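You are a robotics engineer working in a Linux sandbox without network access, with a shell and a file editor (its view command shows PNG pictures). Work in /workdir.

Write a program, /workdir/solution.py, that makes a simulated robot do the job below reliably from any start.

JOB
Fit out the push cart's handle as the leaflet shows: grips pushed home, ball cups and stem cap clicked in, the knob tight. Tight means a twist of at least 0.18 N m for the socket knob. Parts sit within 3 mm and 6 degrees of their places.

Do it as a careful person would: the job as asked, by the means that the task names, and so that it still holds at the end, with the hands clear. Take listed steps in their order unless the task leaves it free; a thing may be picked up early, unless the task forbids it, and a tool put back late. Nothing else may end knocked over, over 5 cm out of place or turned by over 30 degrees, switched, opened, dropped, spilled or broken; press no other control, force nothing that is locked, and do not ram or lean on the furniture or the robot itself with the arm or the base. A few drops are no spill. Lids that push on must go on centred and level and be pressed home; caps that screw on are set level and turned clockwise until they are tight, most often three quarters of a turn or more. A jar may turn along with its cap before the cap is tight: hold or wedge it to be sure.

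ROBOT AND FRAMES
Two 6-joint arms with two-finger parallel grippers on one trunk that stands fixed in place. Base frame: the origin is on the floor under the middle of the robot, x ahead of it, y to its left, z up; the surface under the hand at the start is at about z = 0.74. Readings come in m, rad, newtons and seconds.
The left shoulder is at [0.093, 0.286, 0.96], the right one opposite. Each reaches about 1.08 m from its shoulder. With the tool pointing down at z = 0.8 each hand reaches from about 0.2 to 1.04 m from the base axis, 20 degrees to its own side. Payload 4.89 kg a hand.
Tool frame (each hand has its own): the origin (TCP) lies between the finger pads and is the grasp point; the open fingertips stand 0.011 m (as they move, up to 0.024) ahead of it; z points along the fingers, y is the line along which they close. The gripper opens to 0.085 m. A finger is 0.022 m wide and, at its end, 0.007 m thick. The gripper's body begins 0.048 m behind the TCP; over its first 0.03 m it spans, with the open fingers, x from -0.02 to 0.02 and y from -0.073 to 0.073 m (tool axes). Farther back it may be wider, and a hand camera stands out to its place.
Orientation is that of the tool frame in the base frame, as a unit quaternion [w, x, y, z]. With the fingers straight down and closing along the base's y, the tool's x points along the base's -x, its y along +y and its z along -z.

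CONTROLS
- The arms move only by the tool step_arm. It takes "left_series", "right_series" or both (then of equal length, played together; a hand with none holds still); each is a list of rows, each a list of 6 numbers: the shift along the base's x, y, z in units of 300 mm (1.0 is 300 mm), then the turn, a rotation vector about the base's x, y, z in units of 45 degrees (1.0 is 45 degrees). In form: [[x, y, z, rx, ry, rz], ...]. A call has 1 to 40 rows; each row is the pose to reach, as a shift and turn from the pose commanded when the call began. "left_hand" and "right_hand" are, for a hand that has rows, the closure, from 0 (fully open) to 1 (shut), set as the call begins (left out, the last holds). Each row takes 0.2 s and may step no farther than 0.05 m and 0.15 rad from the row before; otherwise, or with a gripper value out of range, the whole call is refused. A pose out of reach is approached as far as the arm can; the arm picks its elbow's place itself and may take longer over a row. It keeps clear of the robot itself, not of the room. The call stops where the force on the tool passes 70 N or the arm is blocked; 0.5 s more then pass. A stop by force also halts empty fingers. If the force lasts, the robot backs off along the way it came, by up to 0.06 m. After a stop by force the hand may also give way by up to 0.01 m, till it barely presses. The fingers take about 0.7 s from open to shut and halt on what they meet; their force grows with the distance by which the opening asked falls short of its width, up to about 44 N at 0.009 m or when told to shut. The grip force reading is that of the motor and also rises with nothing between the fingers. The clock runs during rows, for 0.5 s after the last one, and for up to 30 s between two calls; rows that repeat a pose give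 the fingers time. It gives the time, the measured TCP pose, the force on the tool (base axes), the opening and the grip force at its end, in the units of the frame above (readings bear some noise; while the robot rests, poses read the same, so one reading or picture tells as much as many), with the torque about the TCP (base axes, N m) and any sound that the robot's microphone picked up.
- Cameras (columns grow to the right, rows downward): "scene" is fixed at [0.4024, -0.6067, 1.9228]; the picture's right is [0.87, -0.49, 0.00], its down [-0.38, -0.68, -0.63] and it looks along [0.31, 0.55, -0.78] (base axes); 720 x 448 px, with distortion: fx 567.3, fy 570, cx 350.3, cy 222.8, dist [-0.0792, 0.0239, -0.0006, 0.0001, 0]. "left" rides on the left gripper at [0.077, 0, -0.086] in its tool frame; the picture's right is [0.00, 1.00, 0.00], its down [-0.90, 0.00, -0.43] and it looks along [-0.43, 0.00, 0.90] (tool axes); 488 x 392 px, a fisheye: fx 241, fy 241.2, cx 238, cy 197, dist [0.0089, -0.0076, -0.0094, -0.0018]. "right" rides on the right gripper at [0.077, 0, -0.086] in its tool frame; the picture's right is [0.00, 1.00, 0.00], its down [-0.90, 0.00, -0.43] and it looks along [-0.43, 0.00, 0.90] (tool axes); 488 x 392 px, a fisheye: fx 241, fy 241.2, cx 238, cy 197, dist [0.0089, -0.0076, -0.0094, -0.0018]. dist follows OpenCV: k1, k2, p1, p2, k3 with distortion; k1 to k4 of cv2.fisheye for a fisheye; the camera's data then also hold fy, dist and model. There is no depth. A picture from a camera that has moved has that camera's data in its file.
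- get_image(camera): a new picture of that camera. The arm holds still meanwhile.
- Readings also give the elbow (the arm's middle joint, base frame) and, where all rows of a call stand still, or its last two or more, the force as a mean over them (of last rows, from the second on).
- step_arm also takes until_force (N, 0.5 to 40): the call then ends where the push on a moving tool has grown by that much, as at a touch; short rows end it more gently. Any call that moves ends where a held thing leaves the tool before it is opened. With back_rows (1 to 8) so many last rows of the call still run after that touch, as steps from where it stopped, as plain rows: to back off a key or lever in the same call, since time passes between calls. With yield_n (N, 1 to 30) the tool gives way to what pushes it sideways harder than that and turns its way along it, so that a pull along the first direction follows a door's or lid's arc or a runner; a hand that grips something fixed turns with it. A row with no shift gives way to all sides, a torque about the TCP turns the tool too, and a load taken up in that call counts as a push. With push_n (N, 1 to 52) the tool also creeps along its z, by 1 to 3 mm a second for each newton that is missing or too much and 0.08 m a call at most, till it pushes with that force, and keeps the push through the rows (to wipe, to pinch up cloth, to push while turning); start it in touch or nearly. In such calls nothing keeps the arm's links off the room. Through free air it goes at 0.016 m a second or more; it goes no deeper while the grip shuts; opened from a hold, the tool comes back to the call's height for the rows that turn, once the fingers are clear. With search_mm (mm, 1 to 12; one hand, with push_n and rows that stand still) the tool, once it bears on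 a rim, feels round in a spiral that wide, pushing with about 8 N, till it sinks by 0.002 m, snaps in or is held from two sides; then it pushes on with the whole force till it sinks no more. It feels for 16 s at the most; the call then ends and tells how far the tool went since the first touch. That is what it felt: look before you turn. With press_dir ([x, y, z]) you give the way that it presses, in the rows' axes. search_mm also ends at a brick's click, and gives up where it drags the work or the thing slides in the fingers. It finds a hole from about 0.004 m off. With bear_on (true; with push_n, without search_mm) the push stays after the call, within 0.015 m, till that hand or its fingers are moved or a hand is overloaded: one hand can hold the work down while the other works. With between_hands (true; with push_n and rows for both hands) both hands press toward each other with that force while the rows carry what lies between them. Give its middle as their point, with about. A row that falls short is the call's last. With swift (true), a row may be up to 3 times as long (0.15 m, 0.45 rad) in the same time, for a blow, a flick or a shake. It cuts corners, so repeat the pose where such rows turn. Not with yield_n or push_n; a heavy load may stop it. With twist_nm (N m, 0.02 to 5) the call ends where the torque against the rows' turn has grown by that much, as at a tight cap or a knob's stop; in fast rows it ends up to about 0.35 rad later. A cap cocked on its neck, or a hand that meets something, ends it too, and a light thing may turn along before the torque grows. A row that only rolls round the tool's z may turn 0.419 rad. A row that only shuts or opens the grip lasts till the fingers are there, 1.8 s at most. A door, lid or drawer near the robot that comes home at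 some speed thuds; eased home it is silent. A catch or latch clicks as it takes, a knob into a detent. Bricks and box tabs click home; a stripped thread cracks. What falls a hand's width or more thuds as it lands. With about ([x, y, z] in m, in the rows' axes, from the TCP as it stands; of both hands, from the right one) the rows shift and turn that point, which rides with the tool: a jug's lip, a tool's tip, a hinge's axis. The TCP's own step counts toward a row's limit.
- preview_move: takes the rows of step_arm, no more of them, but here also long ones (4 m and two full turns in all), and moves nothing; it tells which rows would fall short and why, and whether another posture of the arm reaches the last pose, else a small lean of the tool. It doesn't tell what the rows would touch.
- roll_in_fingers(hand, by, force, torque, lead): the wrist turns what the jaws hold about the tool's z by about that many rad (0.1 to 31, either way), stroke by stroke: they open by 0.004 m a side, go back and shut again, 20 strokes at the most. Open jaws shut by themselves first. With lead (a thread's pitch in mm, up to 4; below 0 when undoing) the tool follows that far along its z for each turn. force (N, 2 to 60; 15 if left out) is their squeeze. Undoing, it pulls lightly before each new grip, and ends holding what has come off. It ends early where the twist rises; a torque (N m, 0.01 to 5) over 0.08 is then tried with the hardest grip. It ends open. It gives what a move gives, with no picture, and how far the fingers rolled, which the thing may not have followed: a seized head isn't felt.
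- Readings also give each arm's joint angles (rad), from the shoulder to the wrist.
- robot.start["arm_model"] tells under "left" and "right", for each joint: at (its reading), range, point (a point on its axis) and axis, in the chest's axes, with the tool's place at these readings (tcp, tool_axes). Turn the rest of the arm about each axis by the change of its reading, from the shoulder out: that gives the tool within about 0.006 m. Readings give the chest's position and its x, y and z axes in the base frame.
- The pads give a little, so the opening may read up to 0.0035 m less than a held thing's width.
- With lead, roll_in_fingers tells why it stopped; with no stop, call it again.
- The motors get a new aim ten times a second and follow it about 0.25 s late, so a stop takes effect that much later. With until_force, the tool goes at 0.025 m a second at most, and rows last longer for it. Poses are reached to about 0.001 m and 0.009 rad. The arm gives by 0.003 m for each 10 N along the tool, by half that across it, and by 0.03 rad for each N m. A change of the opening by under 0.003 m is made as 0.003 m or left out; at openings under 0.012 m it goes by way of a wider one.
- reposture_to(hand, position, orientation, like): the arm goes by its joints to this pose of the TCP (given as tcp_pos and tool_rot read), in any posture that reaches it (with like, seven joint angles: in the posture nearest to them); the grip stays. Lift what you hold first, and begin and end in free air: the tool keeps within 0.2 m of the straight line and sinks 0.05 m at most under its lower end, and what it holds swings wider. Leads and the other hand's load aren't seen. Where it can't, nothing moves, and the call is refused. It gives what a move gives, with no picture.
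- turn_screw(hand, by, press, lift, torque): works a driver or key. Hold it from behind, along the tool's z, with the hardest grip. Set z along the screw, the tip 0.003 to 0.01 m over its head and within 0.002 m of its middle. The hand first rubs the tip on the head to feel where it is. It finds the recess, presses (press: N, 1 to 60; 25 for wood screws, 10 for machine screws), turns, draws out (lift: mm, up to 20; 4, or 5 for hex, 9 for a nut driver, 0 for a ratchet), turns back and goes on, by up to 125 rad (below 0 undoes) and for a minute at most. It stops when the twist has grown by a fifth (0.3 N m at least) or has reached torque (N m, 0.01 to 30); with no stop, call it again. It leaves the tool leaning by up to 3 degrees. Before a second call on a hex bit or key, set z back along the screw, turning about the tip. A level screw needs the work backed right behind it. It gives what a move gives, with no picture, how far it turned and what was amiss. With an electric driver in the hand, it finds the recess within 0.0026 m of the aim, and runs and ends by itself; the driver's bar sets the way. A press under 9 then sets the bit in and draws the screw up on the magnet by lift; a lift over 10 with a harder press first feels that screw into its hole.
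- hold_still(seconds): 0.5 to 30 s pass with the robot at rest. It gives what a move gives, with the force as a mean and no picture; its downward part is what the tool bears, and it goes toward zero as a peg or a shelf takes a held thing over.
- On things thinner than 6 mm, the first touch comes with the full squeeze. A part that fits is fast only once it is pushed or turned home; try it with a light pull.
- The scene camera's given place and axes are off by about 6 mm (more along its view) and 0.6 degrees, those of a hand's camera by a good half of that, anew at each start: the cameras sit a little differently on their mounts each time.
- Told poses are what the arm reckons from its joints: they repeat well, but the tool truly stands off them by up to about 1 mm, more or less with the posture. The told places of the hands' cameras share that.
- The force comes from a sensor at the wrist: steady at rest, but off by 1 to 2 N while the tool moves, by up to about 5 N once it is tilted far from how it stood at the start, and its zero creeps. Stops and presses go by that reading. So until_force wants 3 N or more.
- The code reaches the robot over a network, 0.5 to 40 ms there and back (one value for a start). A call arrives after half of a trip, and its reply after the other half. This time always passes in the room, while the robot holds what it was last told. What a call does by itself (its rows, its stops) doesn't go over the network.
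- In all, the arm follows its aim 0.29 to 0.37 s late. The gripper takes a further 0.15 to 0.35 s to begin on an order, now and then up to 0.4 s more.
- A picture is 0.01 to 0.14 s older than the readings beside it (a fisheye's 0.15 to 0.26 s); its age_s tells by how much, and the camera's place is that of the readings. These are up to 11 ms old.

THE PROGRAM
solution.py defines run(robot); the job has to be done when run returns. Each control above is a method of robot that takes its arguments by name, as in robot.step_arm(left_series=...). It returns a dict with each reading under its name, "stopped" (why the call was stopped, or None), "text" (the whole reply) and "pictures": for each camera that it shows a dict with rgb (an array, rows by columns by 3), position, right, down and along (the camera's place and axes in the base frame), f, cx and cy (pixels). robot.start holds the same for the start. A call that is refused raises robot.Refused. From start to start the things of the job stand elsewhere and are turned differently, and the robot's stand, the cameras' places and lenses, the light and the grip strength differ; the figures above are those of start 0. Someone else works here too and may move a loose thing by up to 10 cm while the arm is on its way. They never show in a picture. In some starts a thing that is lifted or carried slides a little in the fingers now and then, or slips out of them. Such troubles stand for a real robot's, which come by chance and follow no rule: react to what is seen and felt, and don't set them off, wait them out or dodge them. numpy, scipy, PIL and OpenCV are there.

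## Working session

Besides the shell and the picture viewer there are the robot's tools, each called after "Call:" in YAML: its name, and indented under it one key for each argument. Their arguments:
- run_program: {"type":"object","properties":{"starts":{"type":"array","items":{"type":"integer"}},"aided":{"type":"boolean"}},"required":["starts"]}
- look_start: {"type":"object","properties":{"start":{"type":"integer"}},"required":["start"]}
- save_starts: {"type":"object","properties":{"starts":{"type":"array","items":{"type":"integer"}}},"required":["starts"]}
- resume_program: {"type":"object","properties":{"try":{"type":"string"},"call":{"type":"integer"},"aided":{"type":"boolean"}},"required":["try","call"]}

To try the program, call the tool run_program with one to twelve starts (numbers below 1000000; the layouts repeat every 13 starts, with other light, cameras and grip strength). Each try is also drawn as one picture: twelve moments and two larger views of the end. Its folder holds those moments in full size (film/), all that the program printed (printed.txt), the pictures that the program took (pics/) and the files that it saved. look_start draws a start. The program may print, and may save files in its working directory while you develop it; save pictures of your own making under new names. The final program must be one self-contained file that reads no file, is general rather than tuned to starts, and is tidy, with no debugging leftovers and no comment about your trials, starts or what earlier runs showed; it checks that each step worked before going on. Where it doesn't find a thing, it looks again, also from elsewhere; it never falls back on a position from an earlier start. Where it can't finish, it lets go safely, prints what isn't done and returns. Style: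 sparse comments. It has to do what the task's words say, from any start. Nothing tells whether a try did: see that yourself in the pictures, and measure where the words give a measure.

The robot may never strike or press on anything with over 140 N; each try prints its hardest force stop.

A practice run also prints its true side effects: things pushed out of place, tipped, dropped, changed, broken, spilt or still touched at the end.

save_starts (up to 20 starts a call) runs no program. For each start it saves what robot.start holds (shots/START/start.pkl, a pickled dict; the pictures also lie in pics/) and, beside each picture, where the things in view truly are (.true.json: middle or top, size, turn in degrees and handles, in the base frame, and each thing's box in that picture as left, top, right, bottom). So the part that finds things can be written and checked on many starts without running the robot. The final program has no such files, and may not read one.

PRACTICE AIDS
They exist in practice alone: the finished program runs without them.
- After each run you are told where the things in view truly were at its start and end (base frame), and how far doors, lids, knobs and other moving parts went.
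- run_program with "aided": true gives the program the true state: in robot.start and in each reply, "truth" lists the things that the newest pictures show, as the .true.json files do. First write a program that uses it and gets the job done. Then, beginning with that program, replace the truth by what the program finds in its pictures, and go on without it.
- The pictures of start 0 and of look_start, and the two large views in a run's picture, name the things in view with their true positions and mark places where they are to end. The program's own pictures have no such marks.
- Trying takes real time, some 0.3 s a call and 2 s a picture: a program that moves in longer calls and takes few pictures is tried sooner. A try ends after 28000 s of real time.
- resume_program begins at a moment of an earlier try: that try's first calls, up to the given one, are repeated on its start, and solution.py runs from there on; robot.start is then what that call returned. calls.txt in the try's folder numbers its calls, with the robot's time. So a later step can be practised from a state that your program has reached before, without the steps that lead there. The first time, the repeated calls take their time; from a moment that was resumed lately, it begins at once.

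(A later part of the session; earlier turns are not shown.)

Call:
run_program:
  starts: [3,5,6,0]
  aided: true

```text
start 3: the program ran to its end; ended at 456 s after 279 calls; force stops 0; side effects: none; picture: runs/008_start3/film.png
truly, at the start (base frame, m): foam grip middle [0.669, 0.115, 0.756], turned -87.0 degrees; foam grip middle [0.646, -0.015, 0.756], turned -102.0 degrees; golf ball middle [0.99, 0.457, 0.77], turned -63.0 degrees; golf ball middle [1.016, 0.405, 0.77], turned -63.0 degrees; golf ball middle [1.043, 0.354, 0.77], turned -63.0 degrees; golf tee middle [0.919, -0.135, 0.772], turned -96.0 degrees; golf tee middle [0.916, -0.17, 0.772], turned -96.0 degrees; golf tee middle [0.912, -0.206, 0.772], turned -96.0 degrees; score pencil middle [0.907, -0.241, 0.789], turned -96.0 degrees; club brush middle [0.922, -0.092, 0.793], turned -96.0 degrees; console lid middle [0.778, 0.43, 0.752], turned -89.0 degrees; drink holder middle [0.671, 0.421, 0.768], turned -105.0 degrees; umbrella socket middle [0.75, -0.198, 0.758], turned -109.0 degrees; umbrella tube middle [0.637, -0.245, 0.795], turned -93.0 degrees; stem cap middle [0.667, 0.202, 0.747], turned -99.0 degrees; ball cup middle [0.854, 0.522, 0.751], turned -105.0 degrees
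truly, at the end (base frame, m): foam grip middle [0.75, 0.313, 0.756], turned -87.0 degrees; foam grip middle [0.753, -0.081, 0.791], turned -90.0 degrees; golf ball middle [0.95, -0.033, 0.761], turned 167.0 degrees; golf ball middle [0.809, 0.15, 0.817], turned -47.0 degrees; golf ball middle [1.043, 0.353, 0.77], turned -62.0 degrees; golf tee middle [0.868, 0.077, 0.795], turned -112.0 degrees; golf tee middle [0.868, 0.049, 0.795], turned -82.0 degrees; golf tee middle [0.869, 0.021, 0.795], turned 24.0 degrees; score pencil middle [0.869, -0.006, 0.812], turned -81.0 degrees; club brush middle [0.805, -0.006, 0.816], turned 159.0 degrees; console lid middle [0.866, 0.145, 0.795], turned -90.0 degrees; drink holder middle [0.855, 0.251, 0.77], turned -90.0 degrees; umbrella socket middle [0.855, -0.07, 0.808], turned -89.0 degrees; umbrella tube middle [0.855, -0.094, 0.857], turned -78.0 degrees; stem cap middle [0.755, 0.09, 0.817], turned -98.0 degrees; ball cup middle [0.809, 0.03, 0.791], turned -150.0 degrees
 0.847] F [0.3, -0.2, -1.1] M [-0.01, 0.06, 0.0] w 0.0419 26.7
   > line up [-0.1383, 0.7629, -0.3977] [1.335, 0.9857, -0.5372]
262 step r 1  t 430.8 [0.8603, -0.0934, 0.847] F [0.2, -0.2, -1.5] M [-0.01, 0.06, 0.0] w 0.0419 26.8
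263 step r 6 {'until_force': 4} t 432.4 [0.8602, -0.0945, 0.8332] F [0.1, 0.1, -4.5] M [-0.22, -0.04, 0.05] w 0.0419 26.7
   | stopped in row 5 (right hand): touch
   > first touch True 9.379827469056746 [ 0.24  0.29 -9.38  7.33  2.95 -1.01]
264 step r 1 {'right_hand': 0.44} t 433.6 [0.8602, -0.0947, 0.8344] F [0.3, 0.1, -0.9] M [-0.05, 0.07, 0.02] w 0.048 0.0
265 step r 6  t 435.5 [0.8605, -0.0948, 0.8796] F [1.0, 0.1, -1.2] M [-0.04, 0.18, 0.0] w 0.048 0.0
266 look right
   > seated [ 0.05 -0.67  1.91 -0.75  3.75  1.02] 0.77
STATE 266 knob
   > NO PLAN knob
STATE 266 umbrella tube
   > ===== umbrella tube right 15.0 0.16
267 step r 8 {'right_hand': 0.39} t 439.2 [0.6368, -0.2443, 0.8866] F [0.4, 0.2, -0.2] M [-0.05, 0.08, 0.0] w 0.052 0.0
268 look right
   > sighted umbrella tube [ 0.26  0.26 -0.05  0.    0.    0.  ] 0.73
269 step r 1  t 440.1 [0.6379, -0.2451, 0.8802] F [0.2, -0.1, -0.3] M [0.02, 0.05, 0.0] w 0.052 0.0
270 step r 3 {'until_force': 6} t 441.9 [0.6368, -0.2441, 0.8516] F [0.0, 0.3, -0.5] M [-0.04, 0.03, 0.01] w 0.052 0.1
271 step r 1 {'right_hand': 1.0} t 444.0 [0.6369, -0.2442, 0.8516] F [0.4, 0.2, 0.4] M [-0.06, 0.07, 0.01] w 0.0355 26.1
   > grasp miss [ 0.19 -0.16 -0.07 -5.44  1.22  1.66] 0.0355
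272 step r 3  t 445.2 [0.6368, -0.2441, 0.8757] F [0.3, 0.3, -1.6] M [-0.04, 0.06, -0.01] w 0.0355 26.3
273 step r 18  t 449.9 [0.8543, -0.0937, 0.947] F [0.2, 0.0, -1.2] M [0.0, 0.04, 0.0] w 0.0355 26.5
274 look right
   > held [ 0.26 -0.34 -0.    6.4   5.36 -0.  ] [0.72, 1.0, 0.66]
   > console [0.25 0.28 0.02 0.   0.   0.  ] 0.71
275 step r 2  t 451.1 [0.8543, -0.0937, 0.9401] F [0.5, 0.3, -1.2] M [-0.05, 0.09, 0.01] w 0.0355 26.7
   > line up [-0.05, 0.1059, 0.4057] [0.7734, -0.2875, -0.1733]
276 step r 7 {'until_force': 4} t 453.3 [0.8548, -0.0937, 0.9132] F [0.5, -0.3, -0.2] M [0.02, 0.07, 0.01] w 0.0355 26.5
   | stopped in row 7 (right hand): touch
   > first touch True 1.0061184164956716 [-0.48 -0.19 -1.01  0.77 -0.29 -0.17]
277 step r 1 {'right_hand': 0.51} t 454.5 [0.8548, -0.0937, 0.9132] F [0.1, 0.0, 0.0] M [0.0, 0.02, 0.01] w 0.0416 0.1
278 step r 6  t 456.4 [0.8544, -0.094, 0.9584] F [0.6, 0.0, -0.9] M [0.0, 0.11, -0.01] w 0.0416 0.0
279 look right
   > seated [ 0.98  0.03 -0.31 -3.24 -0.14  0.17] 0.79

start 5: the program ran to its end; ended at 475 s after 292 calls; force stops 0; side effects: none; picture: runs/008_start5/film.png
truly, at the start (base frame, m): foam grip middle [0.79, 0.268, 0.756], turned -81.0 degrees; foam grip middle [0.663, 0.036, 0.756], turned -119.0 degrees; golf ball middle [0.915, 0.417, 0.77], turned -90.0 degrees; golf ball middle [0.915, 0.359, 0.77], turned -90.0 degrees; golf ball middle [0.915, 0.301, 0.77], turned -90.0 degrees; golf tee middle [0.988, -0.104, 0.772], turned -118.0 degrees; golf tee middle [0.971, -0.136, 0.772], turned -118.0 degrees; golf tee middle [0.954, -0.167, 0.772], turned -118.0 degrees; score pencil middle [0.936, -0.198, 0.789], turned -118.0 degrees; club brush middle [1.007, -0.066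, 0.793], turned -118.0 degrees; console lid middle [0.773, 0.442, 0.752], turned -99.0 degrees; drink holder middle [0.677, 0.441, 0.768], turned -104.0 degrees; umbrella socket middle [0.848, -0.191, 0.758], turned -73.0 degrees; umbrella tube middle [0.7, -0.279, 0.795], turned -84.0 degrees; stem cap middle [0.705, 0.303, 0.747], turned -123.0 degrees; ball cup middle [0.87, 0.492, 0.751], turned -61.0 degrees
truly, at the end (base frame, m): foam grip middle [0.754, 0.292, 0.772], turned -90.0 degrees; foam grip middle [0.739, -0.132, 0.756], turned -83.0 degrees; golf ball middle [0.809, 0.03, 0.817], turned -134.0 degrees; golf ball middle [0.809, 0.09, 0.817], turned -163.0 degrees; golf ball middle [0.809, 0.15, 0.817], turned -150.0 degrees; golf tee middle [0.87, 0.078, 0.795], turned -153.0 degrees; golf tee middle [0.869, 0.049, 0.795], turned -99.0 degrees; golf tee middle [0.869, 0.021, 0.795], turned -99.0 degrees; score pencil middle [0.869, -0.007, 0.812], turned -89.0 degrees; club brush middle [0.805, -0.007, 0.816], turned -88.0 degrees; console lid middle [0.867, 0.145, 0.795], turned 90.0 degrees; drink holder middle [0.856, 0.251, 0.77], turned -90.0 degrees; umbrella socket middle [0.855, -0.07, 0.808], turned -90.0 degrees; umbrella tube middle [0.855, -0.093, 0.857], turned -65.0 degrees; stem cap middle [0.755, 0.09, 0.817], turned -139.0 degrees; ball cup middle [0.809, 0.03, 0.791], turned -90.0 degrees
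-0.08, -0.26, 0.06] w 0.0422 30.4
   | stopped in row 5 (right hand): touch
   > first touch True 10.436737772954064 [  0.1    0.33 -10.44   1.79  -2.87  -4.97]
275 step r 1 {'right_hand': 0.44} t 448.7 [0.8599, -0.0939, 0.8343] F [-1.1, 0.1, 0.5] M [-0.04, -0.18, 0.0] w 0.0479 0.0
276 step r 6  t 450.6 [0.8601, -0.0937, 0.8792] F [-1.0, 0.1, 0.2] M [-0.04, -0.15, 0.01] w 0.0479 0.1
277 look right
   > seated [ -0.61  -0.72   2.88   8.16 -14.79   4.96] 0.72
STATE 277 knob
   > NO PLAN knob
STATE 277 umbrella tube
   > ===== umbrella tube right 15.0 0.13
278 step r 8 {'right_hand': 0.39} t 455.0 [0.6997, -0.279, 0.8868] F [-0.2, 0.2, 0.4] M [-0.02, -0.01, -0.01] w 0.0521 0.1
279 look right
   > sighted umbrella tube [-0.41  0.07 -0.03  0.    0.    0.  ] 0.47
280 step r 1  t 456.0 [0.7001, -0.2789, 0.8808] F [-0.4, -0.2, 0.5] M [0.02, -0.06, -0.02] w 0.0521 0.1
281 step r 3 {'until_force': 6} t 457.9 [0.6988, -0.2794, 0.851] F [-0.2, -0.2, 0.5] M [0.02, -0.04, 0.0] w 0.0521 0.1
282 step r 1 {'right_hand': 1.0} t 460.1 [0.6987, -0.2793, 0.8511] F [-0.3, -0.1, 0.7] M [0.01, -0.02, 0.0] w 0.0357 31.0
   > grasp miss [ 0.64  0.31  0.28 -3.35  0.5  -0.03] 0.0357
283 step r 3  t 461.4 [0.6985, -0.2791, 0.8749] F [-0.4, -0.7, -0.9] M [0.08, -0.06, -0.01] w 0.0357 31.0
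284 step r 18  t 466.0 [0.8541, -0.0935, 0.9465] F [-1.1, -0.1, 0.0] M [0.02, -0.18, 0.0] w 0.0353 30.9
285 look right
   > held [-0.19  0.18  1.62  3.43 13.83  0.  ] [0.79, 1.0, 0.79]
   > console [-0.21  0.38 -0.02  0.    0.    0.  ] 0.79
286 step r 2  t 467.3 [0.8524, -0.0944, 0.9395] F [-0.3, -0.2, -0.3] M [0.03, -0.04, -0.01] w 0.0353 30.5
   > line up [-0.2701, -0.3074, -0.5295] [ 1.21 -0.41  5.05]
287 step r 1  t 468.2 [0.8523, -0.0944, 0.9404] F [-0.2, 0.0, -0.4] M [-0.01, -0.03, 0.0] w 0.0353 31.2
   > line up [-0.3731, -0.2944, 0.3705] [ 1.26 -0.36 -3.14]
288 step r 1  t 469.1 [0.8533, -0.0938, 0.9398] F [-0.6, 0.1, -0.5] M [-0.02, -0.08, -0.01] w 0.0353 30.9
289 step r 7 {'until_force': 4} t 471.3 [0.8529, -0.0943, 0.9132] F [0.2, -0.2, 0.7] M [0.02, -0.03, -0.01] w 0.0353 31.3
   | stopped in row 7 (right hand): touch
   > first touch True 0.6726623110745455 [-0.27  0.06 -0.67 -5.    0.81  2.78]
290 step r 1 {'right_hand': 0.51} t 472.6 [0.8529, -0.0943, 0.9132] F [-0.1, -0.2, 0.3] M [0.01, -0.03, -0.01] w 0.0422 0.1
291 step r 6  t 474.5 [0.8522, -0.0944, 0.9578] F [-0.5, -0.2, -0.1] M [0.03, -0.09, -0.02] w 0.0422 0.1
292 look right
   > seated [ 0.76  0.24 -0.32 -3.46  2.99 -2.79] 0.73

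start 6: the program ran to its end; ended at 502 s after 292 calls; force stops 0; side effects: none; picture: runs/008_start6/film.png
truly, at the start (base frame, m): foam grip middle [0.68, 0.146, 0.756], turned -105.0 degrees; foam grip middle [0.686, -0.011, 0.756], turned -103.0 degrees; golf ball middle [0.934, 0.48, 0.77], turned -70.0 degrees; golf ball middle [0.953, 0.425, 0.77], turned -70.0 degrees; golf ball middle [0.973, 0.37, 0.77], turned -70.0 degrees; golf tee middle [0.938, -0.192, 0.772], turned -97.0 degrees; golf tee middle [0.934, -0.228, 0.772], turned -97.0 degrees; golf tee middle [0.929, -0.264, 0.772], turned -97.0 degrees; score pencil middle [0.924, -0.299, 0.789], turned -97.0 degrees; club brush middle [0.942, -0.15, 0.793], turned -97.0 degrees; console lid middle [0.774, 0.444, 0.752], turned -101.0 degrees; drink holder middle [0.671, 0.444, 0.768], turned -89.0 degrees; umbrella socket middle [0.861, -0.228, 0.758], turned -90.0 degrees; umbrella tube middle [0.746, -0.197, 0.795], turned -127.0 degrees; stem cap middle [0.707, 0.24, 0.747], turned -91.0 degrees; ball cup middle [0.854, 0.509, 0.751], turned -106.0 degrees
truly, at the end (base frame, m): foam grip middle [0.809, 0.301, 0.756], turned 86.0 degrees; foam grip middle [0.754, -0.128, 0.756], turned -90.0 degrees; golf ball middle [0.809, 0.03, 0.817], turned -55.0 degrees; golf ball middle [0.809, 0.09, 0.817], turned -69.0 degrees; golf ball middle [0.973, 0.37, 0.77], turned -70.0 degrees; golf tee middle [0.868, 0.078, 0.795], turned -113.0 degrees; golf tee middle [0.869, 0.059, 0.793], turned 166.0 degrees; golf tee middle [0.869, 0.022, 0.795], turned 8.0 degrees; score pencil middle [0.869, -0.007, 0.812], turned -83.0 degrees; club brush middle [0.805, -0.006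, 0.816], turned -36.0 degrees; console lid middle [0.867, 0.144, 0.795], turned 90.0 degrees; drink holder middle [0.847, 0.264, 0.785], turned -129.0 degrees; umbrella socket middle [0.855, -0.07, 0.808], turned -90.0 degrees; umbrella tube middle [0.855, -0.094, 0.857], turned -112.0 degrees; stem cap middle [0.755, 0.09, 0.817], turned -106.0 degrees; ball cup middle [0.809, 0.03, 0.791], turned -136.0 degrees
e up [0.1069, 0.0856, 0.2246] [ 2.63  1.59 -4.96]
275 step r 6 {'until_force': 4} t 477.1 [0.8551, -0.0935, 0.8268] F [0.0, -0.6, 1.6] M [0.04, 0.04, 0.0] w 0.042 37.5
   | stopped in row 6 (right hand): touch
   > first touch True 1.8666321708484812 [-0.22 -0.28 -1.87 -3.37 -0.38 -2.93]
276 step r 1 {'right_hand': 0.44} t 478.4 [0.8551, -0.0935, 0.8268] F [0.4, 0.2, 1.2] M [-0.04, 0.04, 0.0] w 0.048 0.0
277 step r 6  t 480.3 [0.8545, -0.0935, 0.872] F [0.4, 0.0, 0.3] M [-0.01, 0.04, -0.03] w 0.048 0.0
278 look right
   > seated [-0.02  0.08  2.26  1.19 -6.39  2.94] 0.78
STATE 278 knob
   > NO PLAN knob
STATE 278 umbrella tube
   > ===== umbrella tube right 15.0 0.17
279 step r 10 {'right_hand': 0.39} t 484.1 [0.7466, -0.1969, 0.8861] F [0.2, 0.3, 0.8] M [-0.06, 0.04, -0.01] w 0.0521 0.0
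280 look right
   > sighted umbrella tube [-0.35  0.34 -0.05  0.    0.    0.  ] 0.48
281 step r 1  t 485.1 [0.7466, -0.197, 0.8801] F [-0.2, 0.1, 1.1] M [-0.05, -0.03, 0.01] w 0.0521 0.0
282 step r 3 {'until_force': 6} t 486.9 [0.7465, -0.1968, 0.8514] F [0.3, -0.1, 1.4] M [0.01, 0.03, -0.01] w 0.0521 0.0
283 step r 1 {'right_hand': 1.0} t 489.1 [0.7465, -0.1968, 0.8516] F [0.3, -0.1, 1.4] M [-0.02, 0.03, -0.01] w 0.0355 37.2
   > grasp miss [ 0.03  0.06 -0.26 -5.44  3.44 -7.22] 0.0355
284 step r 3  t 490.4 [0.7463, -0.1967, 0.8754] F [0.2, 0.0, -0.3] M [-0.01, 0.02, -0.01] w 0.0355 37.2
285 step r 14  t 494.2 [0.8553, -0.0939, 0.9473] F [0.5, 0.1, 0.1] M [-0.04, 0.08, 0.01] w 0.0355 37.4
286 look right
   > held [-0.09 -0.03  1.02  4.53 10.42  0.  ] [0.82, 1.0, 0.46]
   > console [-0.29 -0.17 -0.04  0.    0.    0.  ] 0.79
287 step r 2  t 495.4 [0.8529, -0.0942, 0.9401] F [0.7, 0.1, 0.4] M [-0.03, 0.09, -0.01] w 0.0355 37.6
   > line up [-0.7141, 0.342, -0.2896] [0.9406, -1.2396, 1.6659]
288 step r 1  t 496.3 [0.854, -0.0946, 0.9403] F [0.1, -0.2, -0.1] M [0.01, 0.01, -0.01] w 0.0355 37.6
   > line up [0.3859, -0.058, -0.0896] [0.9406, -1.2396, 1.6659]
289 step r 7 {'until_force': 4} t 498.6 [0.854, -0.0945, 0.9137] F [0.7, -0.5, 1.5] M [0.03, 0.1, 0.01] w 0.0355 37.6
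   | stopped in row 7 (right hand): touch
   > first touch True 0.8126376990205131 [-0.52 -0.15 -0.81  0.94 -1.24  1.67]
290 step r 1 {'right_hand': 0.51} t 499.9 [0.854, -0.0945, 0.9137] F [1.0, -0.4, 0.7] M [0.03, 0.15, 0.0] w 0.0425 0.1
291 step r 6  t 501.7 [0.8536, -0.0943, 0.9585] F [0.5, -0.3, 0.0] M [0.03, 0.06, -0.02] w 0.0425 0.0
292 look right
   > seated [ 0.61 -0.28  0.38 -4.4   0.04 -1.67] 0.77

start 0: the program ran to its end; ended at 466 s after 290 calls; force stops 0; side effects: none; picture: runs/008_start0/film.png
truly, at the start (base frame, m): foam grip middle [0.72, 0.267, 0.756], turned -89.0 degrees; foam grip middle [0.665, 0.103, 0.756], turned -57.0 degrees; golf ball middle [0.942, 0.435, 0.77], turned -86.0 degrees; golf ball middle [0.946, 0.377, 0.77], turned -86.0 degrees; golf ball middle [0.95, 0.319, 0.77], turned -86.0 degrees; golf tee middle [0.938, -0.14, 0.772], turned -65.0 degrees; golf tee middle [0.954, -0.172, 0.772], turned -65.0 degrees; golf tee middle [0.969, -0.205, 0.772], turned -65.0 degrees; score pencil middle [0.982, -0.237, 0.789], turned -65.0 degrees; club brush middle [0.919, -0.102, 0.793], turned -65.0 degrees; console lid middle [0.772, 0.462, 0.752], turned -93.0 degrees; drink holder middle [0.67, 0.393, 0.768], turned -78.0 degrees; umbrella socket middle [0.838, -0.156, 0.758], turned -116.0 degrees; umbrella tube middle [0.746, -0.277, 0.795], turned -98.0 degrees; stem cap middle [0.658, 0.238, 0.747], turned -56.0 degrees; ball cup middle [0.908, 0.513, 0.751], turned -106.0 degrees
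truly, at the end (base frame, m): foam grip middle [0.754, 0.32, 0.756], turned -90.0 degrees; foam grip middle [0.75, -0.118, 0.756], turned 92.0 degrees; golf ball middle [0.809, 0.03, 0.817], turned -147.0 degrees; golf ball middle [1.005, -0.155, 0.761], turned 58.0 degrees; golf ball middle [0.809, 0.15, 0.817], turned -145.0 degrees; golf tee middle [0.847, 0.076, 0.799], turned -166.0 degrees; golf tee middle [0.869, 0.051, 0.795], turned 23.0 degrees; golf tee middle [0.969, -0.205, 0.772], turned -65.0 degrees; score pencil middle [0.869, -0.006, 0.812], turned -55.0 degrees; club brush middle [0.805, -0.006, 0.816], turned 10.0 degrees; console lid middle [0.866, 0.145, 0.795], turned 90.0 degrees; drink holder middle [0.855, 0.251, 0.77], turned -90.0 degrees; umbrella socket middle [0.855, -0.071, 0.808], turned -90.0 degrees; umbrella tube middle [0.854, -0.094, 0.857], turned -83.0 degrees; stem cap middle [0.755, 0.09, 0.817], turned -71.0 degrees; ball cup middle [0.809, 0.03, 0.791], turned -136.0 degrees
-0.45 -0.68 -7.94 -2.39 -2.91 -7.51]
272 step r 6 {'push_n': 6, 'twist_nm': 0.25} t 441.0 [0.855, -0.039, 0.8407] F [3.7, 3.8, 6.2] M [0.07, 0.08, 0.03] w 0.0316 43.3
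   > turned 7.6428634476652935
273 step r 1  t 441.8 [0.855, -0.039, 0.8407] F [6.7, 3.9, 3.6] M [0.07, 0.13, 0.04] w 0.0316 43.5
   > eased 7.6428634476652935
274 step r 1 {'right_hand': 0.56} t 443.4 [0.855, -0.039, 0.8407] F [0.9, 0.5, 0.2] M [-0.09, 0.15, 0.0] w 0.0372 0.1
275 step r 6  t 445.3 [0.854, -0.0401, 0.8832] F [1.0, 0.4, -0.2] M [-0.07, 0.16, -0.02] w 0.0372 0.0
276 look right
   > seated [   0.58    0.4     7.34    0.04   -2.34 -834.3 ] 0.75
STATE 276 umbrella tube
   > ===== umbrella tube right 15.0 0.14
277 step r 12 {'right_hand': 0.39} t 448.7 [0.7456, -0.2773, 0.8867] F [0.7, 0.4, 0.4] M [-0.1, 0.14, 0.02] w 0.0524 0.2
278 look right
   > sighted umbrella tube [-0.11  0.15 -0.03  0.    0.    0.  ] 0.41
279 step r 1  t 449.6 [0.7463, -0.278, 0.8806] F [0.6, 0.8, 0.1] M [-0.15, 0.09, 0.0] w 0.0524 0.1
280 step r 3 {'until_force': 6} t 451.4 [0.7463, -0.2772, 0.8516] F [1.0, 0.1, 0.8] M [-0.03, 0.16, 0.0] w 0.0524 0.0
281 step r 1 {'right_hand': 1.0} t 452.9 [0.7462, -0.2771, 0.8519] F [0.7, 1.3, 0.5] M [-0.15, 0.19, 0.01] w 0.0356 43.8
   > grasp miss [-0.14 -0.17 -0.51 -3.72 -1.32 -0.52] 0.0356
282 step r 3  t 454.1 [0.7456, -0.2772, 0.8754] F [0.9, 0.8, -1.7] M [-0.13, 0.14, -0.02] w 0.0356 43.4
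283 step r 16  t 458.2 [0.8555, -0.0931, 0.9474] F [1.1, -0.1, -0.7] M [-0.01, 0.18, 0.01] w 0.0356 44.4
284 look right
   > held [ 0.42 -0.26  0.71  5.84 13.85  0.  ] [0.73, 1.0, 0.61]
   > console [-0.15 -0.09 -0.03  0.    0.    0.  ] 0.73
285 step r 2  t 459.5 [0.8546, -0.0947, 0.9412] F [1.4, 0.3, -1.0] M [-0.08, 0.21, 0.01] w 0.0356 44.1
   > line up [0.6458, -0.304, 0.4225] [-0.2  -0.34 -5.09]
286 step r 1  t 460.3 [0.8536, -0.0941, 0.9407] F [1.0, 0.1, -0.8] M [-0.05, 0.16, 0.01] w 0.0356 43.8
   > line up [-0.1042, 0.0976, -0.0759] [1.48 1.84 5.1 ]
287 step r 7 {'until_force': 4} t 462.6 [0.8539, -0.0941, 0.9139] F [1.2, 0.2, -0.2] M [-0.06, 0.14, 0.0] w 0.0356 43.7
   | stopped in row 7 (right hand): touch
   > first touch True 0.6227218784675692 [ 0.01 -0.27 -0.62  1.78 -0.08 -5.08]
288 step r 1 {'right_hand': 0.51} t 464.2 [0.8539, -0.0941, 0.9139] F [1.2, -0.2, 0.5] M [-0.01, 0.19, 0.0] w 0.0424 0.0
289 step r 6  t 466.0 [0.8536, -0.0945, 0.959] F [0.8, 0.2, -1.1] M [-0.06, 0.13, -0.03] w 0.0424 0.1
290 look right
   > seated [ 0.84 -0.47 -0.67 -8.1   5.62  5.09] 0.76
```

View /workdir/runs/008_start5/film.png

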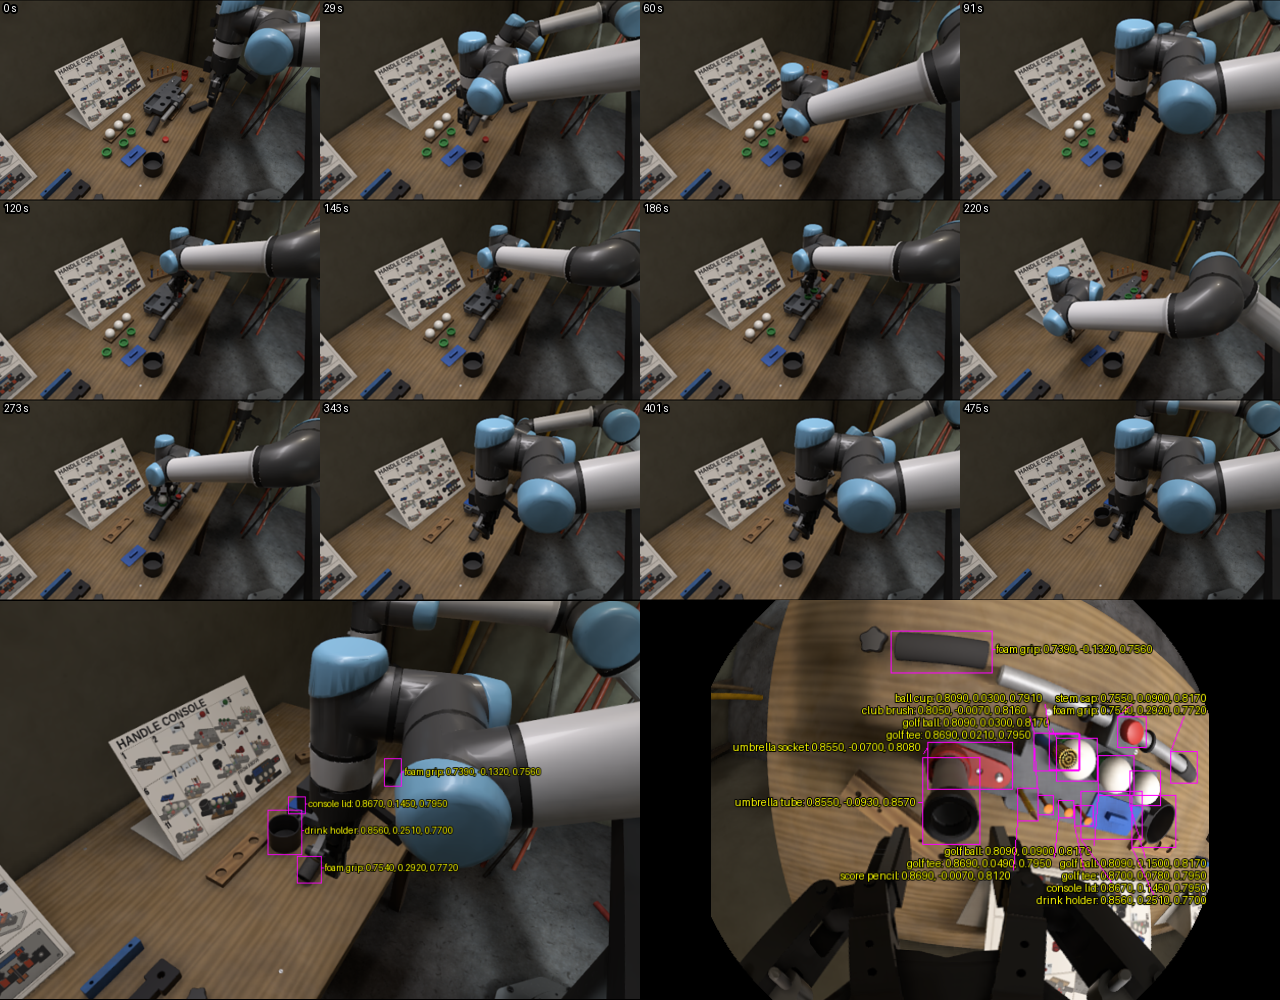

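```bash
cd /workdir && awk '/STATE/{c++} c>=1&&c<=4' runs/008_start5/printed.txt | cut -c1-200
```

```text
STATE 23 foam grip
   > ===== foam grip left 8.5 0.73
24 step r 9  t 48.3 [0.6201, -0.3797, 1.0007] F [-0.1, 0.0, 0.1] M [-0.04, -0.03, -0.01] w 0.0851 0.0
25 step l 13 {'left_hand': 0.42} t 51.6 [0.7859, 0.2954, 0.8097] F [-0.5, -0.1, -0.1] M [-0.01, -0.06, -0.01] w 0.049 0.0
26 look left
   > sighted foam grip [ 0.25 -0.54  0.05  0.    0.    1.38] 0.78
27 step l 1  t 52.6 [0.7849, 0.2948, 0.8034] F [-0.2, 0.4, -0.7] M [-0.06, -0.03, 0.0] w 0.049 0.0
28 step l 4 {'until_force': 6} t 54.8 [0.785, 0.2948, 0.7687] F [0.0, -0.6, -1.0] M [0.08, 0.0, 0.02] w 0.049 0.0
29 step l 1 {'left_hand': 0.67} t 56.2 [0.7858, 0.2944, 0.7684] F [-0.2, -0.9, -0.5] M [0.15, 0.0, 0.02] w 0.0304 4.7
   > grasp miss [-0.32  0.27 -0.42 -1.67  5.62 -0.91] 0.0304
30 step l 3  t 57.5 [0.7861, 0.2942, 0.7921] F [-0.4, 0.4, -1.0] M [-0.07, -0.06, -0.01] w 0.0304 5.0
31 step l 10  t 60.5 [0.7523, 0.336, 0.8045] F [-0.1, 0.4, -0.7] M [-0.06, -0.01, 0.01] w 0.0304 5.1
32 look left
   > held [-2.34  0.39  6.3   0.01 72.6  -2.35] [0.65, 0.99, 0.99]
   > console [0. 0. 0. 0. 0. 0.] 0.0
33 step l 2  t 61.7 [0.7535, 0.3319, 0.8084] F [-1.1, 0.6, -1.7] M [-0.1, -0.16, 0.0] w 0.0304 5.0
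   > line up [0.5206, 0.2054, 0.2075] [0.77 0.11 7.97]
34 step l 1  t 62.6 [0.7528, 0.331, 0.8084] F [-0.7, 0.8, -1.7] M [-0.12, -0.09, -0.02] w 0.0304 5.2
   > line up [0.1242, -0.6932, 0.2103] [0.867, -0.2538, -1.9224]
35 step l 1  t 63.5 [0.7523, 0.3323, 0.8072] F [-0.2, 0.4, -1.3] M [-0.09, -0.03, -0.01] w 0.0304 5.5
36 step l 22 {'until_force': 25} t 68.6 [0.7531, 0.2239, 0.809] F [-0.5, 0.0, -1.3] M [-0.02, -0.06, 0.01] w 0.0277 0.1
   | stopped in row 22 (left hand): the held thing left the tool; the commanded pose is now the measured one
   > TROUBLE the part left the fingers
37 step l 1 {'left_hand': 0.54} t 69.9 [0.753, 0.2238, 0.809] F [-0.2, 0.2, -1.3] M [-0.06, -0.01, 0.0] w 0.0395 0.0
38 step l 6  t 71.8 [0.7532, 0.2236, 0.854] F [-0.7, 0.2, -1.0] M [-0.05, -0.09, -0.01] w 0.0395 0.0
STATE 38 foam grip
   > ===== foam grip right 7.6 0.47
39 step l 13  t 75.4 [0.6195, 0.4594, 0.9997] F [-0.9, 0.5, -1.5] M [-0.08, -0.13, -0.02] w 0.0395 0.1
40 step r 12 {'right_hand': 0.42} t 78.5 [0.6499, 0.0106, 0.8096] F [0.0, -0.4, 0.0] M [0.04, -0.01, -0.02] w 0.049 0.0
41 look right
   > sighted foam grip [-3.65  2.78  0.    0.    0.   80.43] 0.0
   > moved [array([[ 0.45, -0.89,  0.  ,  0.66],
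       [ 0.89,  0.45,  0.  ,  0.12],
       [ 0.  ,  0.  ,  1.  ,  0.76],
       [ 0.  ,  0.  ,  0.  ,  1.  ]])]
   > TROUBLE the foam grip is not where it was
   > ===== foam grip right 7.6 0.45
42 step r 4 {'right_hand': 0.42} t 80.3 [0.6496, 0.0979, 0.8096] F [-0.3, -0.5, 0.1] M [0.07, -0.06, -0.03] w 0.049 0.1
43 look right
   > sighted foam grip [2.31 4.73 0.03 0.   0.   0.37] 0.77
44 step r 1  t 81.3 [0.6518, 0.1025, 0.804] F [-0.5, 0.0, 0.1] M [-0.03, -0.09, 0.01] w 0.049 0.0
45 step r 4 {'until_force': 6} t 83.4 [0.6515, 0.1021, 0.7674] F [0.0, -0.2, 0.0] M [0.01, 0.0, -0.02] w 0.049 0.1
46 step r 1 {'right_hand': 0.67} t 84.7 [0.6515, 0.1021, 0.7673] F [-0.3, -0.4, 0.2] M [0.03, -0.04, -0.01] w 0.0308 6.2
   > grasp miss [ 0.11  0.28  0.38 -1.2   3.86  1.25] 0.0308
47 step r 3  t 86.0 [0.6515, 0.102, 0.7917] F [-0.2, -0.1, -0.3] M [0.0, -0.03, -0.02] w 0.0308 6.3
48 step r 18  t 90.5 [0.7533, -0.1566, 0.8032] F [-0.2, 0.4, 0.0] M [-0.06, -0.04, -0.02] w 0.0308 6.6
49 look right
   > held [-2.76  0.14  7.1   0.04 70.17  1.63] [0.66, 1.0, 1.0]
   > console [0. 0. 0. 0. 0. 0.] 0.0
50 step r 2  t 91.8 [0.7532, -0.1528, 0.8083] F [-0.2, -0.2, -0.4] M [0.05, -0.05, -0.02] w 0.0308 6.3
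   > line up [-0.2826, 0.1522, -0.4061] [ 0.46 -2.39 -0.06]
51 step r 1  t 92.7 [0.7534, -0.1529, 0.8092] F [0.1, -0.2, -0.4] M [0.04, -0.01, -0.01] w 0.0308 6.0
   > line up [-0.0826, 0.0522, 0.4939] [ 0.46 -2.39 -0.06]
52 step r 1  t 93.6 [0.7532, -0.1531, 0.8081] F [-0.1, 0.0, -0.4] M [-0.01, -0.02, -0.01] w 0.0308 6.2
53 step r 22 {'until_force': 25} t 98.7 [0.7533, -0.0453, 0.8089] F [-0.3, 0.2, 0.1] M [-0.02, -0.06, -0.03] w 0.0277 0.0
   | stopped in row 22 (right hand): the held thing left the tool; the commanded pose is now the measured one
   > TROUBLE the part left the fingers
54 step r 1 {'right_hand': 0.54} t 100.0 [0.7534, -0.0452, 0.809] F [-0.3, -0.1, 0.1] M [0.02, -0.06, -0.03] w 0.0388 0.0
55 step r 6  t 101.9 [0.7533, -0.0454, 0.854] F [-0.3, 0.0, -0.3] M [-0.03, -0.05, -0.03] w 0.0388 0.1
STATE 55 stem cap
   > ===== stem cap left 3.0 1.2
56 step r 13  t 106.2 [0.6206, -0.3799, 0.9997] F [-0.2, 0.2, 0.0] M [-0.03, -0.02, -0.02] w 0.0388 0.1
57 step l 10 {'left_hand': 0.48} t 108.9 [0.7049, 0.3029, 0.7956] F [-0.4, 0.0, 0.2] M [-0.04, -0.06, 0.01] w 0.0445 0.1
58 look left
   > sighted stem cap [ 0.05  0.45 -0.02  0.    0.    0.  ] 0.89
59 step l 1  t 109.9 [0.7048, 0.3029, 0.7902] F [-0.3, 0.2, -0.3] M [-0.07, -0.03, 0.02] w 0.0445 0.1
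60 step l 3 {'until_force': 6} t 111.6 [0.7054, 0.3035, 0.7663] F [-0.3, 0.3, -0.5] M [-0.05, -0.03, 0.02] w 0.0445 0.1
61 step l 1 {'left_hand': 1.0} t 113.8 [0.7054, 0.3035, 0.7662] F [-0.3, 0.3, -0.4] M [-0.06, -0.04, 0.02] w 0.0281 30.7
   > grasp miss [-0.34 -0.39 -0.18  5.91 -0.75  0.62] 0.0281
62 step l 3  t 115.1 [0.7054, 0.3035, 0.7901] F [-0.2, -0.1, -0.9] M [0.0, -0.03, -0.02] w 0.0281 31.0
63 step l 16  t 119.2 [0.756, 0.0894, 0.8554] F [-0.2, 0.4, -0.6] M [-0.08, -0.03, 0.0] w 0.0281 30.7
64 look left
   > held [ -0.62   0.08   0.16   0.38 -78.79   0.  ] [0.93, 0.99, 1.0]
   > console [0.21 0.19 0.   0.   0.   0.  ] 0.77
65 step l 2  t 120.4 [0.7566, 0.0891, 0.848] F [-0.4, -0.3, -0.4] M [0.03, -0.05, 0.0] w 0.0281 30.6
   > line up [-0.623, -0.3106, -0.237] [ 1.61  0.36 -3.57]
66 step l 1  t 121.3 [0.7575, 0.0895, 0.8478] F [-0.3, 0.1, -1.0] M [-0.03, -0.04, 0.0] w 0.0281 30.6
   > line up [0.277, 0.0894, -0.437] [ 1.61  0.36 -3.57]
67 step l 1  t 122.2 [0.7574, 0.0896, 0.8489] F [0.1, -0.4, -0.8] M [0.04, 0.01, -0.01] w 0.0281 30.5
68 step l 4 {'until_force': 4} t 123.8 [0.7574, 0.0893, 0.8381] F [-0.4, -0.5, 1.1] M [0.02, 0.02, 0.02] w 0.0281 31.0
   | stopped in row 4 (left hand): touch
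   > first touch True 1.9643795905690542 [-0.17  0.06 -1.96 -1.5   6.82 -1.43]
69 step l 3 {'until_force': 32} t 125.0 [0.7572, 0.0889, 0.8341] F [-5.8, 1.1, 22.6] M [0.14, -0.01, 0.05] w 0.0281 31.0
   | heard: snap
   > pressed -2.0356204094309494
70 step l 1  t 126.0 [0.7572, 0.0889, 0.8341] F [-1.2, -2.4, 10.3] M [0.13, -0.13, 0.04] w 0.0281 30.7
   > eased -2.0356204094309494
71 step l 1 {'left_hand': 0.6} t 127.7 [0.7572, 0.0889, 0.8341] F [-0.6, -1.0, 0.4] M [0.12, -0.09, 0.0] w 0.0338 0.1
72 step l 6  t 129.6 [0.7574, 0.0891, 0.8744] F [-0.2, 0.2, -0.9] M [-0.06, -0.03, -0.01] w 0.0338 0.0
73 look left
   > seated [  0.49  -0.64  -0.91   2.18 -12.9    3.4 ] 1.0
STATE 73 ball cup
   > ===== ball cup left 2.9 1.26
74 step l 12 {'left_hand': 0.34} t 133.6 [0.869, 0.492, 0.8046] F [-1.2, 0.5, -0.8] M [-0.1, -0.16, 0.01] w 0.0559 0.1
75 look left
   > sighted ball cup [ 0.34  0.31 -0.04  0.    0.    0.  ] 0.93
76 step l 1  t 134.5 [0.8703, 0.4913, 0.7988] F [-0.7, -0.2, -1.2] M [0.01, -0.1, 0.01] w 0.0559 0.0
77 step l 3 {'until_force': 6} t 136.2 [0.8699, 0.4914, 0.7744] F [-0.4, 0.4, -0.2] M [-0.08, -0.05, -0.02] w 0.0559 0.0
78 step l 1 {'left_hand': 1.0} t 138.4 [0.8697, 0.4914, 0.7746] F [-0.5, 0.6, 0.1] M [-0.11, -0.09, -0.01] w 0.0388 30.4
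   > grasp miss [ 0.14  0.22 -0.07 -3.39 -2.05  1.34] 0.0388
79 step l 3  t 139.7 [0.8698, 0.4917, 0.7985] F [0.8, -0.4, -1.0] M [0.05, 0.1, -0.03] w 0.0388 30.2
80 step l 23  t 145.1 [0.8087, 0.0295, 0.8345] F [-1.0, 0.3, -0.6] M [-0.06, -0.13, -0.01] w 0.0388 30.5
81 look left
   > held [ 0.08  0.32 -0.86 -1.76 21.67 -0.  ] [0.85, 0.99, 1.0]
   > console [-0.02  0.22  0.1   0.    0.    0.  ] 0.94
82 step l 2  t 146.4 [0.808, 0.0303, 0.8259] F [0.1, 0.1, -0.9] M [-0.01, 0.01, -0.01] w 0.0388 30.8
   > line up [-0.3478, 0.6517, -0.1837] [-3.65  1.7  -0.52]
83 step l 1  t 147.3 [0.8088, 0.0296, 0.8262] F [-1.0, 0.0, -0.8] M [0.0, -0.14, 0.0] w 0.0388 31.0
   > line up [0.224, -0.2236, 0.1104] [ 1.52 -5.03 -0.44]
84 step l 4 {'until_force': 4} t 148.5 [0.8084, 0.0296, 0.8215] F [0.1, 0.2, -1.2] M [-0.05, 0.01, 0.0] w 0.0388 30.8
   | stopped in row 3 (left hand): touch
   > first touch True 7.914569443515762 [ 0.01  0.17 -7.91  1.52 -5.03 -0.44]
85 step l 2 {'push_n': 10, 'search_mm': 4, 'press_dir': [-0.0, -0.0, -1.0]} t 155.0 [0.8078, 0.0296, 0.8158] F [0.8, -1.1, 1.0] M [0.15, -0.03, 0.0] w 0.0388 30.8
   | the left tool went since the first touch: [-0.0008, 0.0002, 0.0003]
   | stopped in row 2 (left hand): it sank and bears again, or is held from two sides; the commanded pose is now the measured one
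   > searched 2.2145694435157237 [  0.61   0.17  -2.21   1.49   9.07 -12.65]
86 step l 3 {'until_force': 32} t 156.3 [0.808, 0.0297, 0.8141] F [-5.3, 2.1, 21.9] M [0.16, 0.13, -0.01] w 0.0388 30.4
   | heard: snap
   > pressed 0.5145694435157999
87 step l 1  t 157.2 [0.808, 0.0298, 0.8141] F [-1.4, -1.6, 12.4] M [0.15, 0.01, -0.01] w 0.0388 30.8
   > eased 0.5145694435157999
88 step l 1 {'left_hand': 0.46} t 159.4 [0.8079, 0.0298, 0.8141] F [-0.4, -0.6, 0.1] M [0.07, -0.06, -0.01] w 0.046 0.2
89 step l 6  t 161.3 [0.8075, 0.0301, 0.8525] F [-0.3, 0.4, -1.5] M [-0.07, -0.06, -0.03] w 0.046 0.0
90 look left
   > seated [ 0.54 -0.3  -0.1   2.98 -4.07 12.63] 0.91
```

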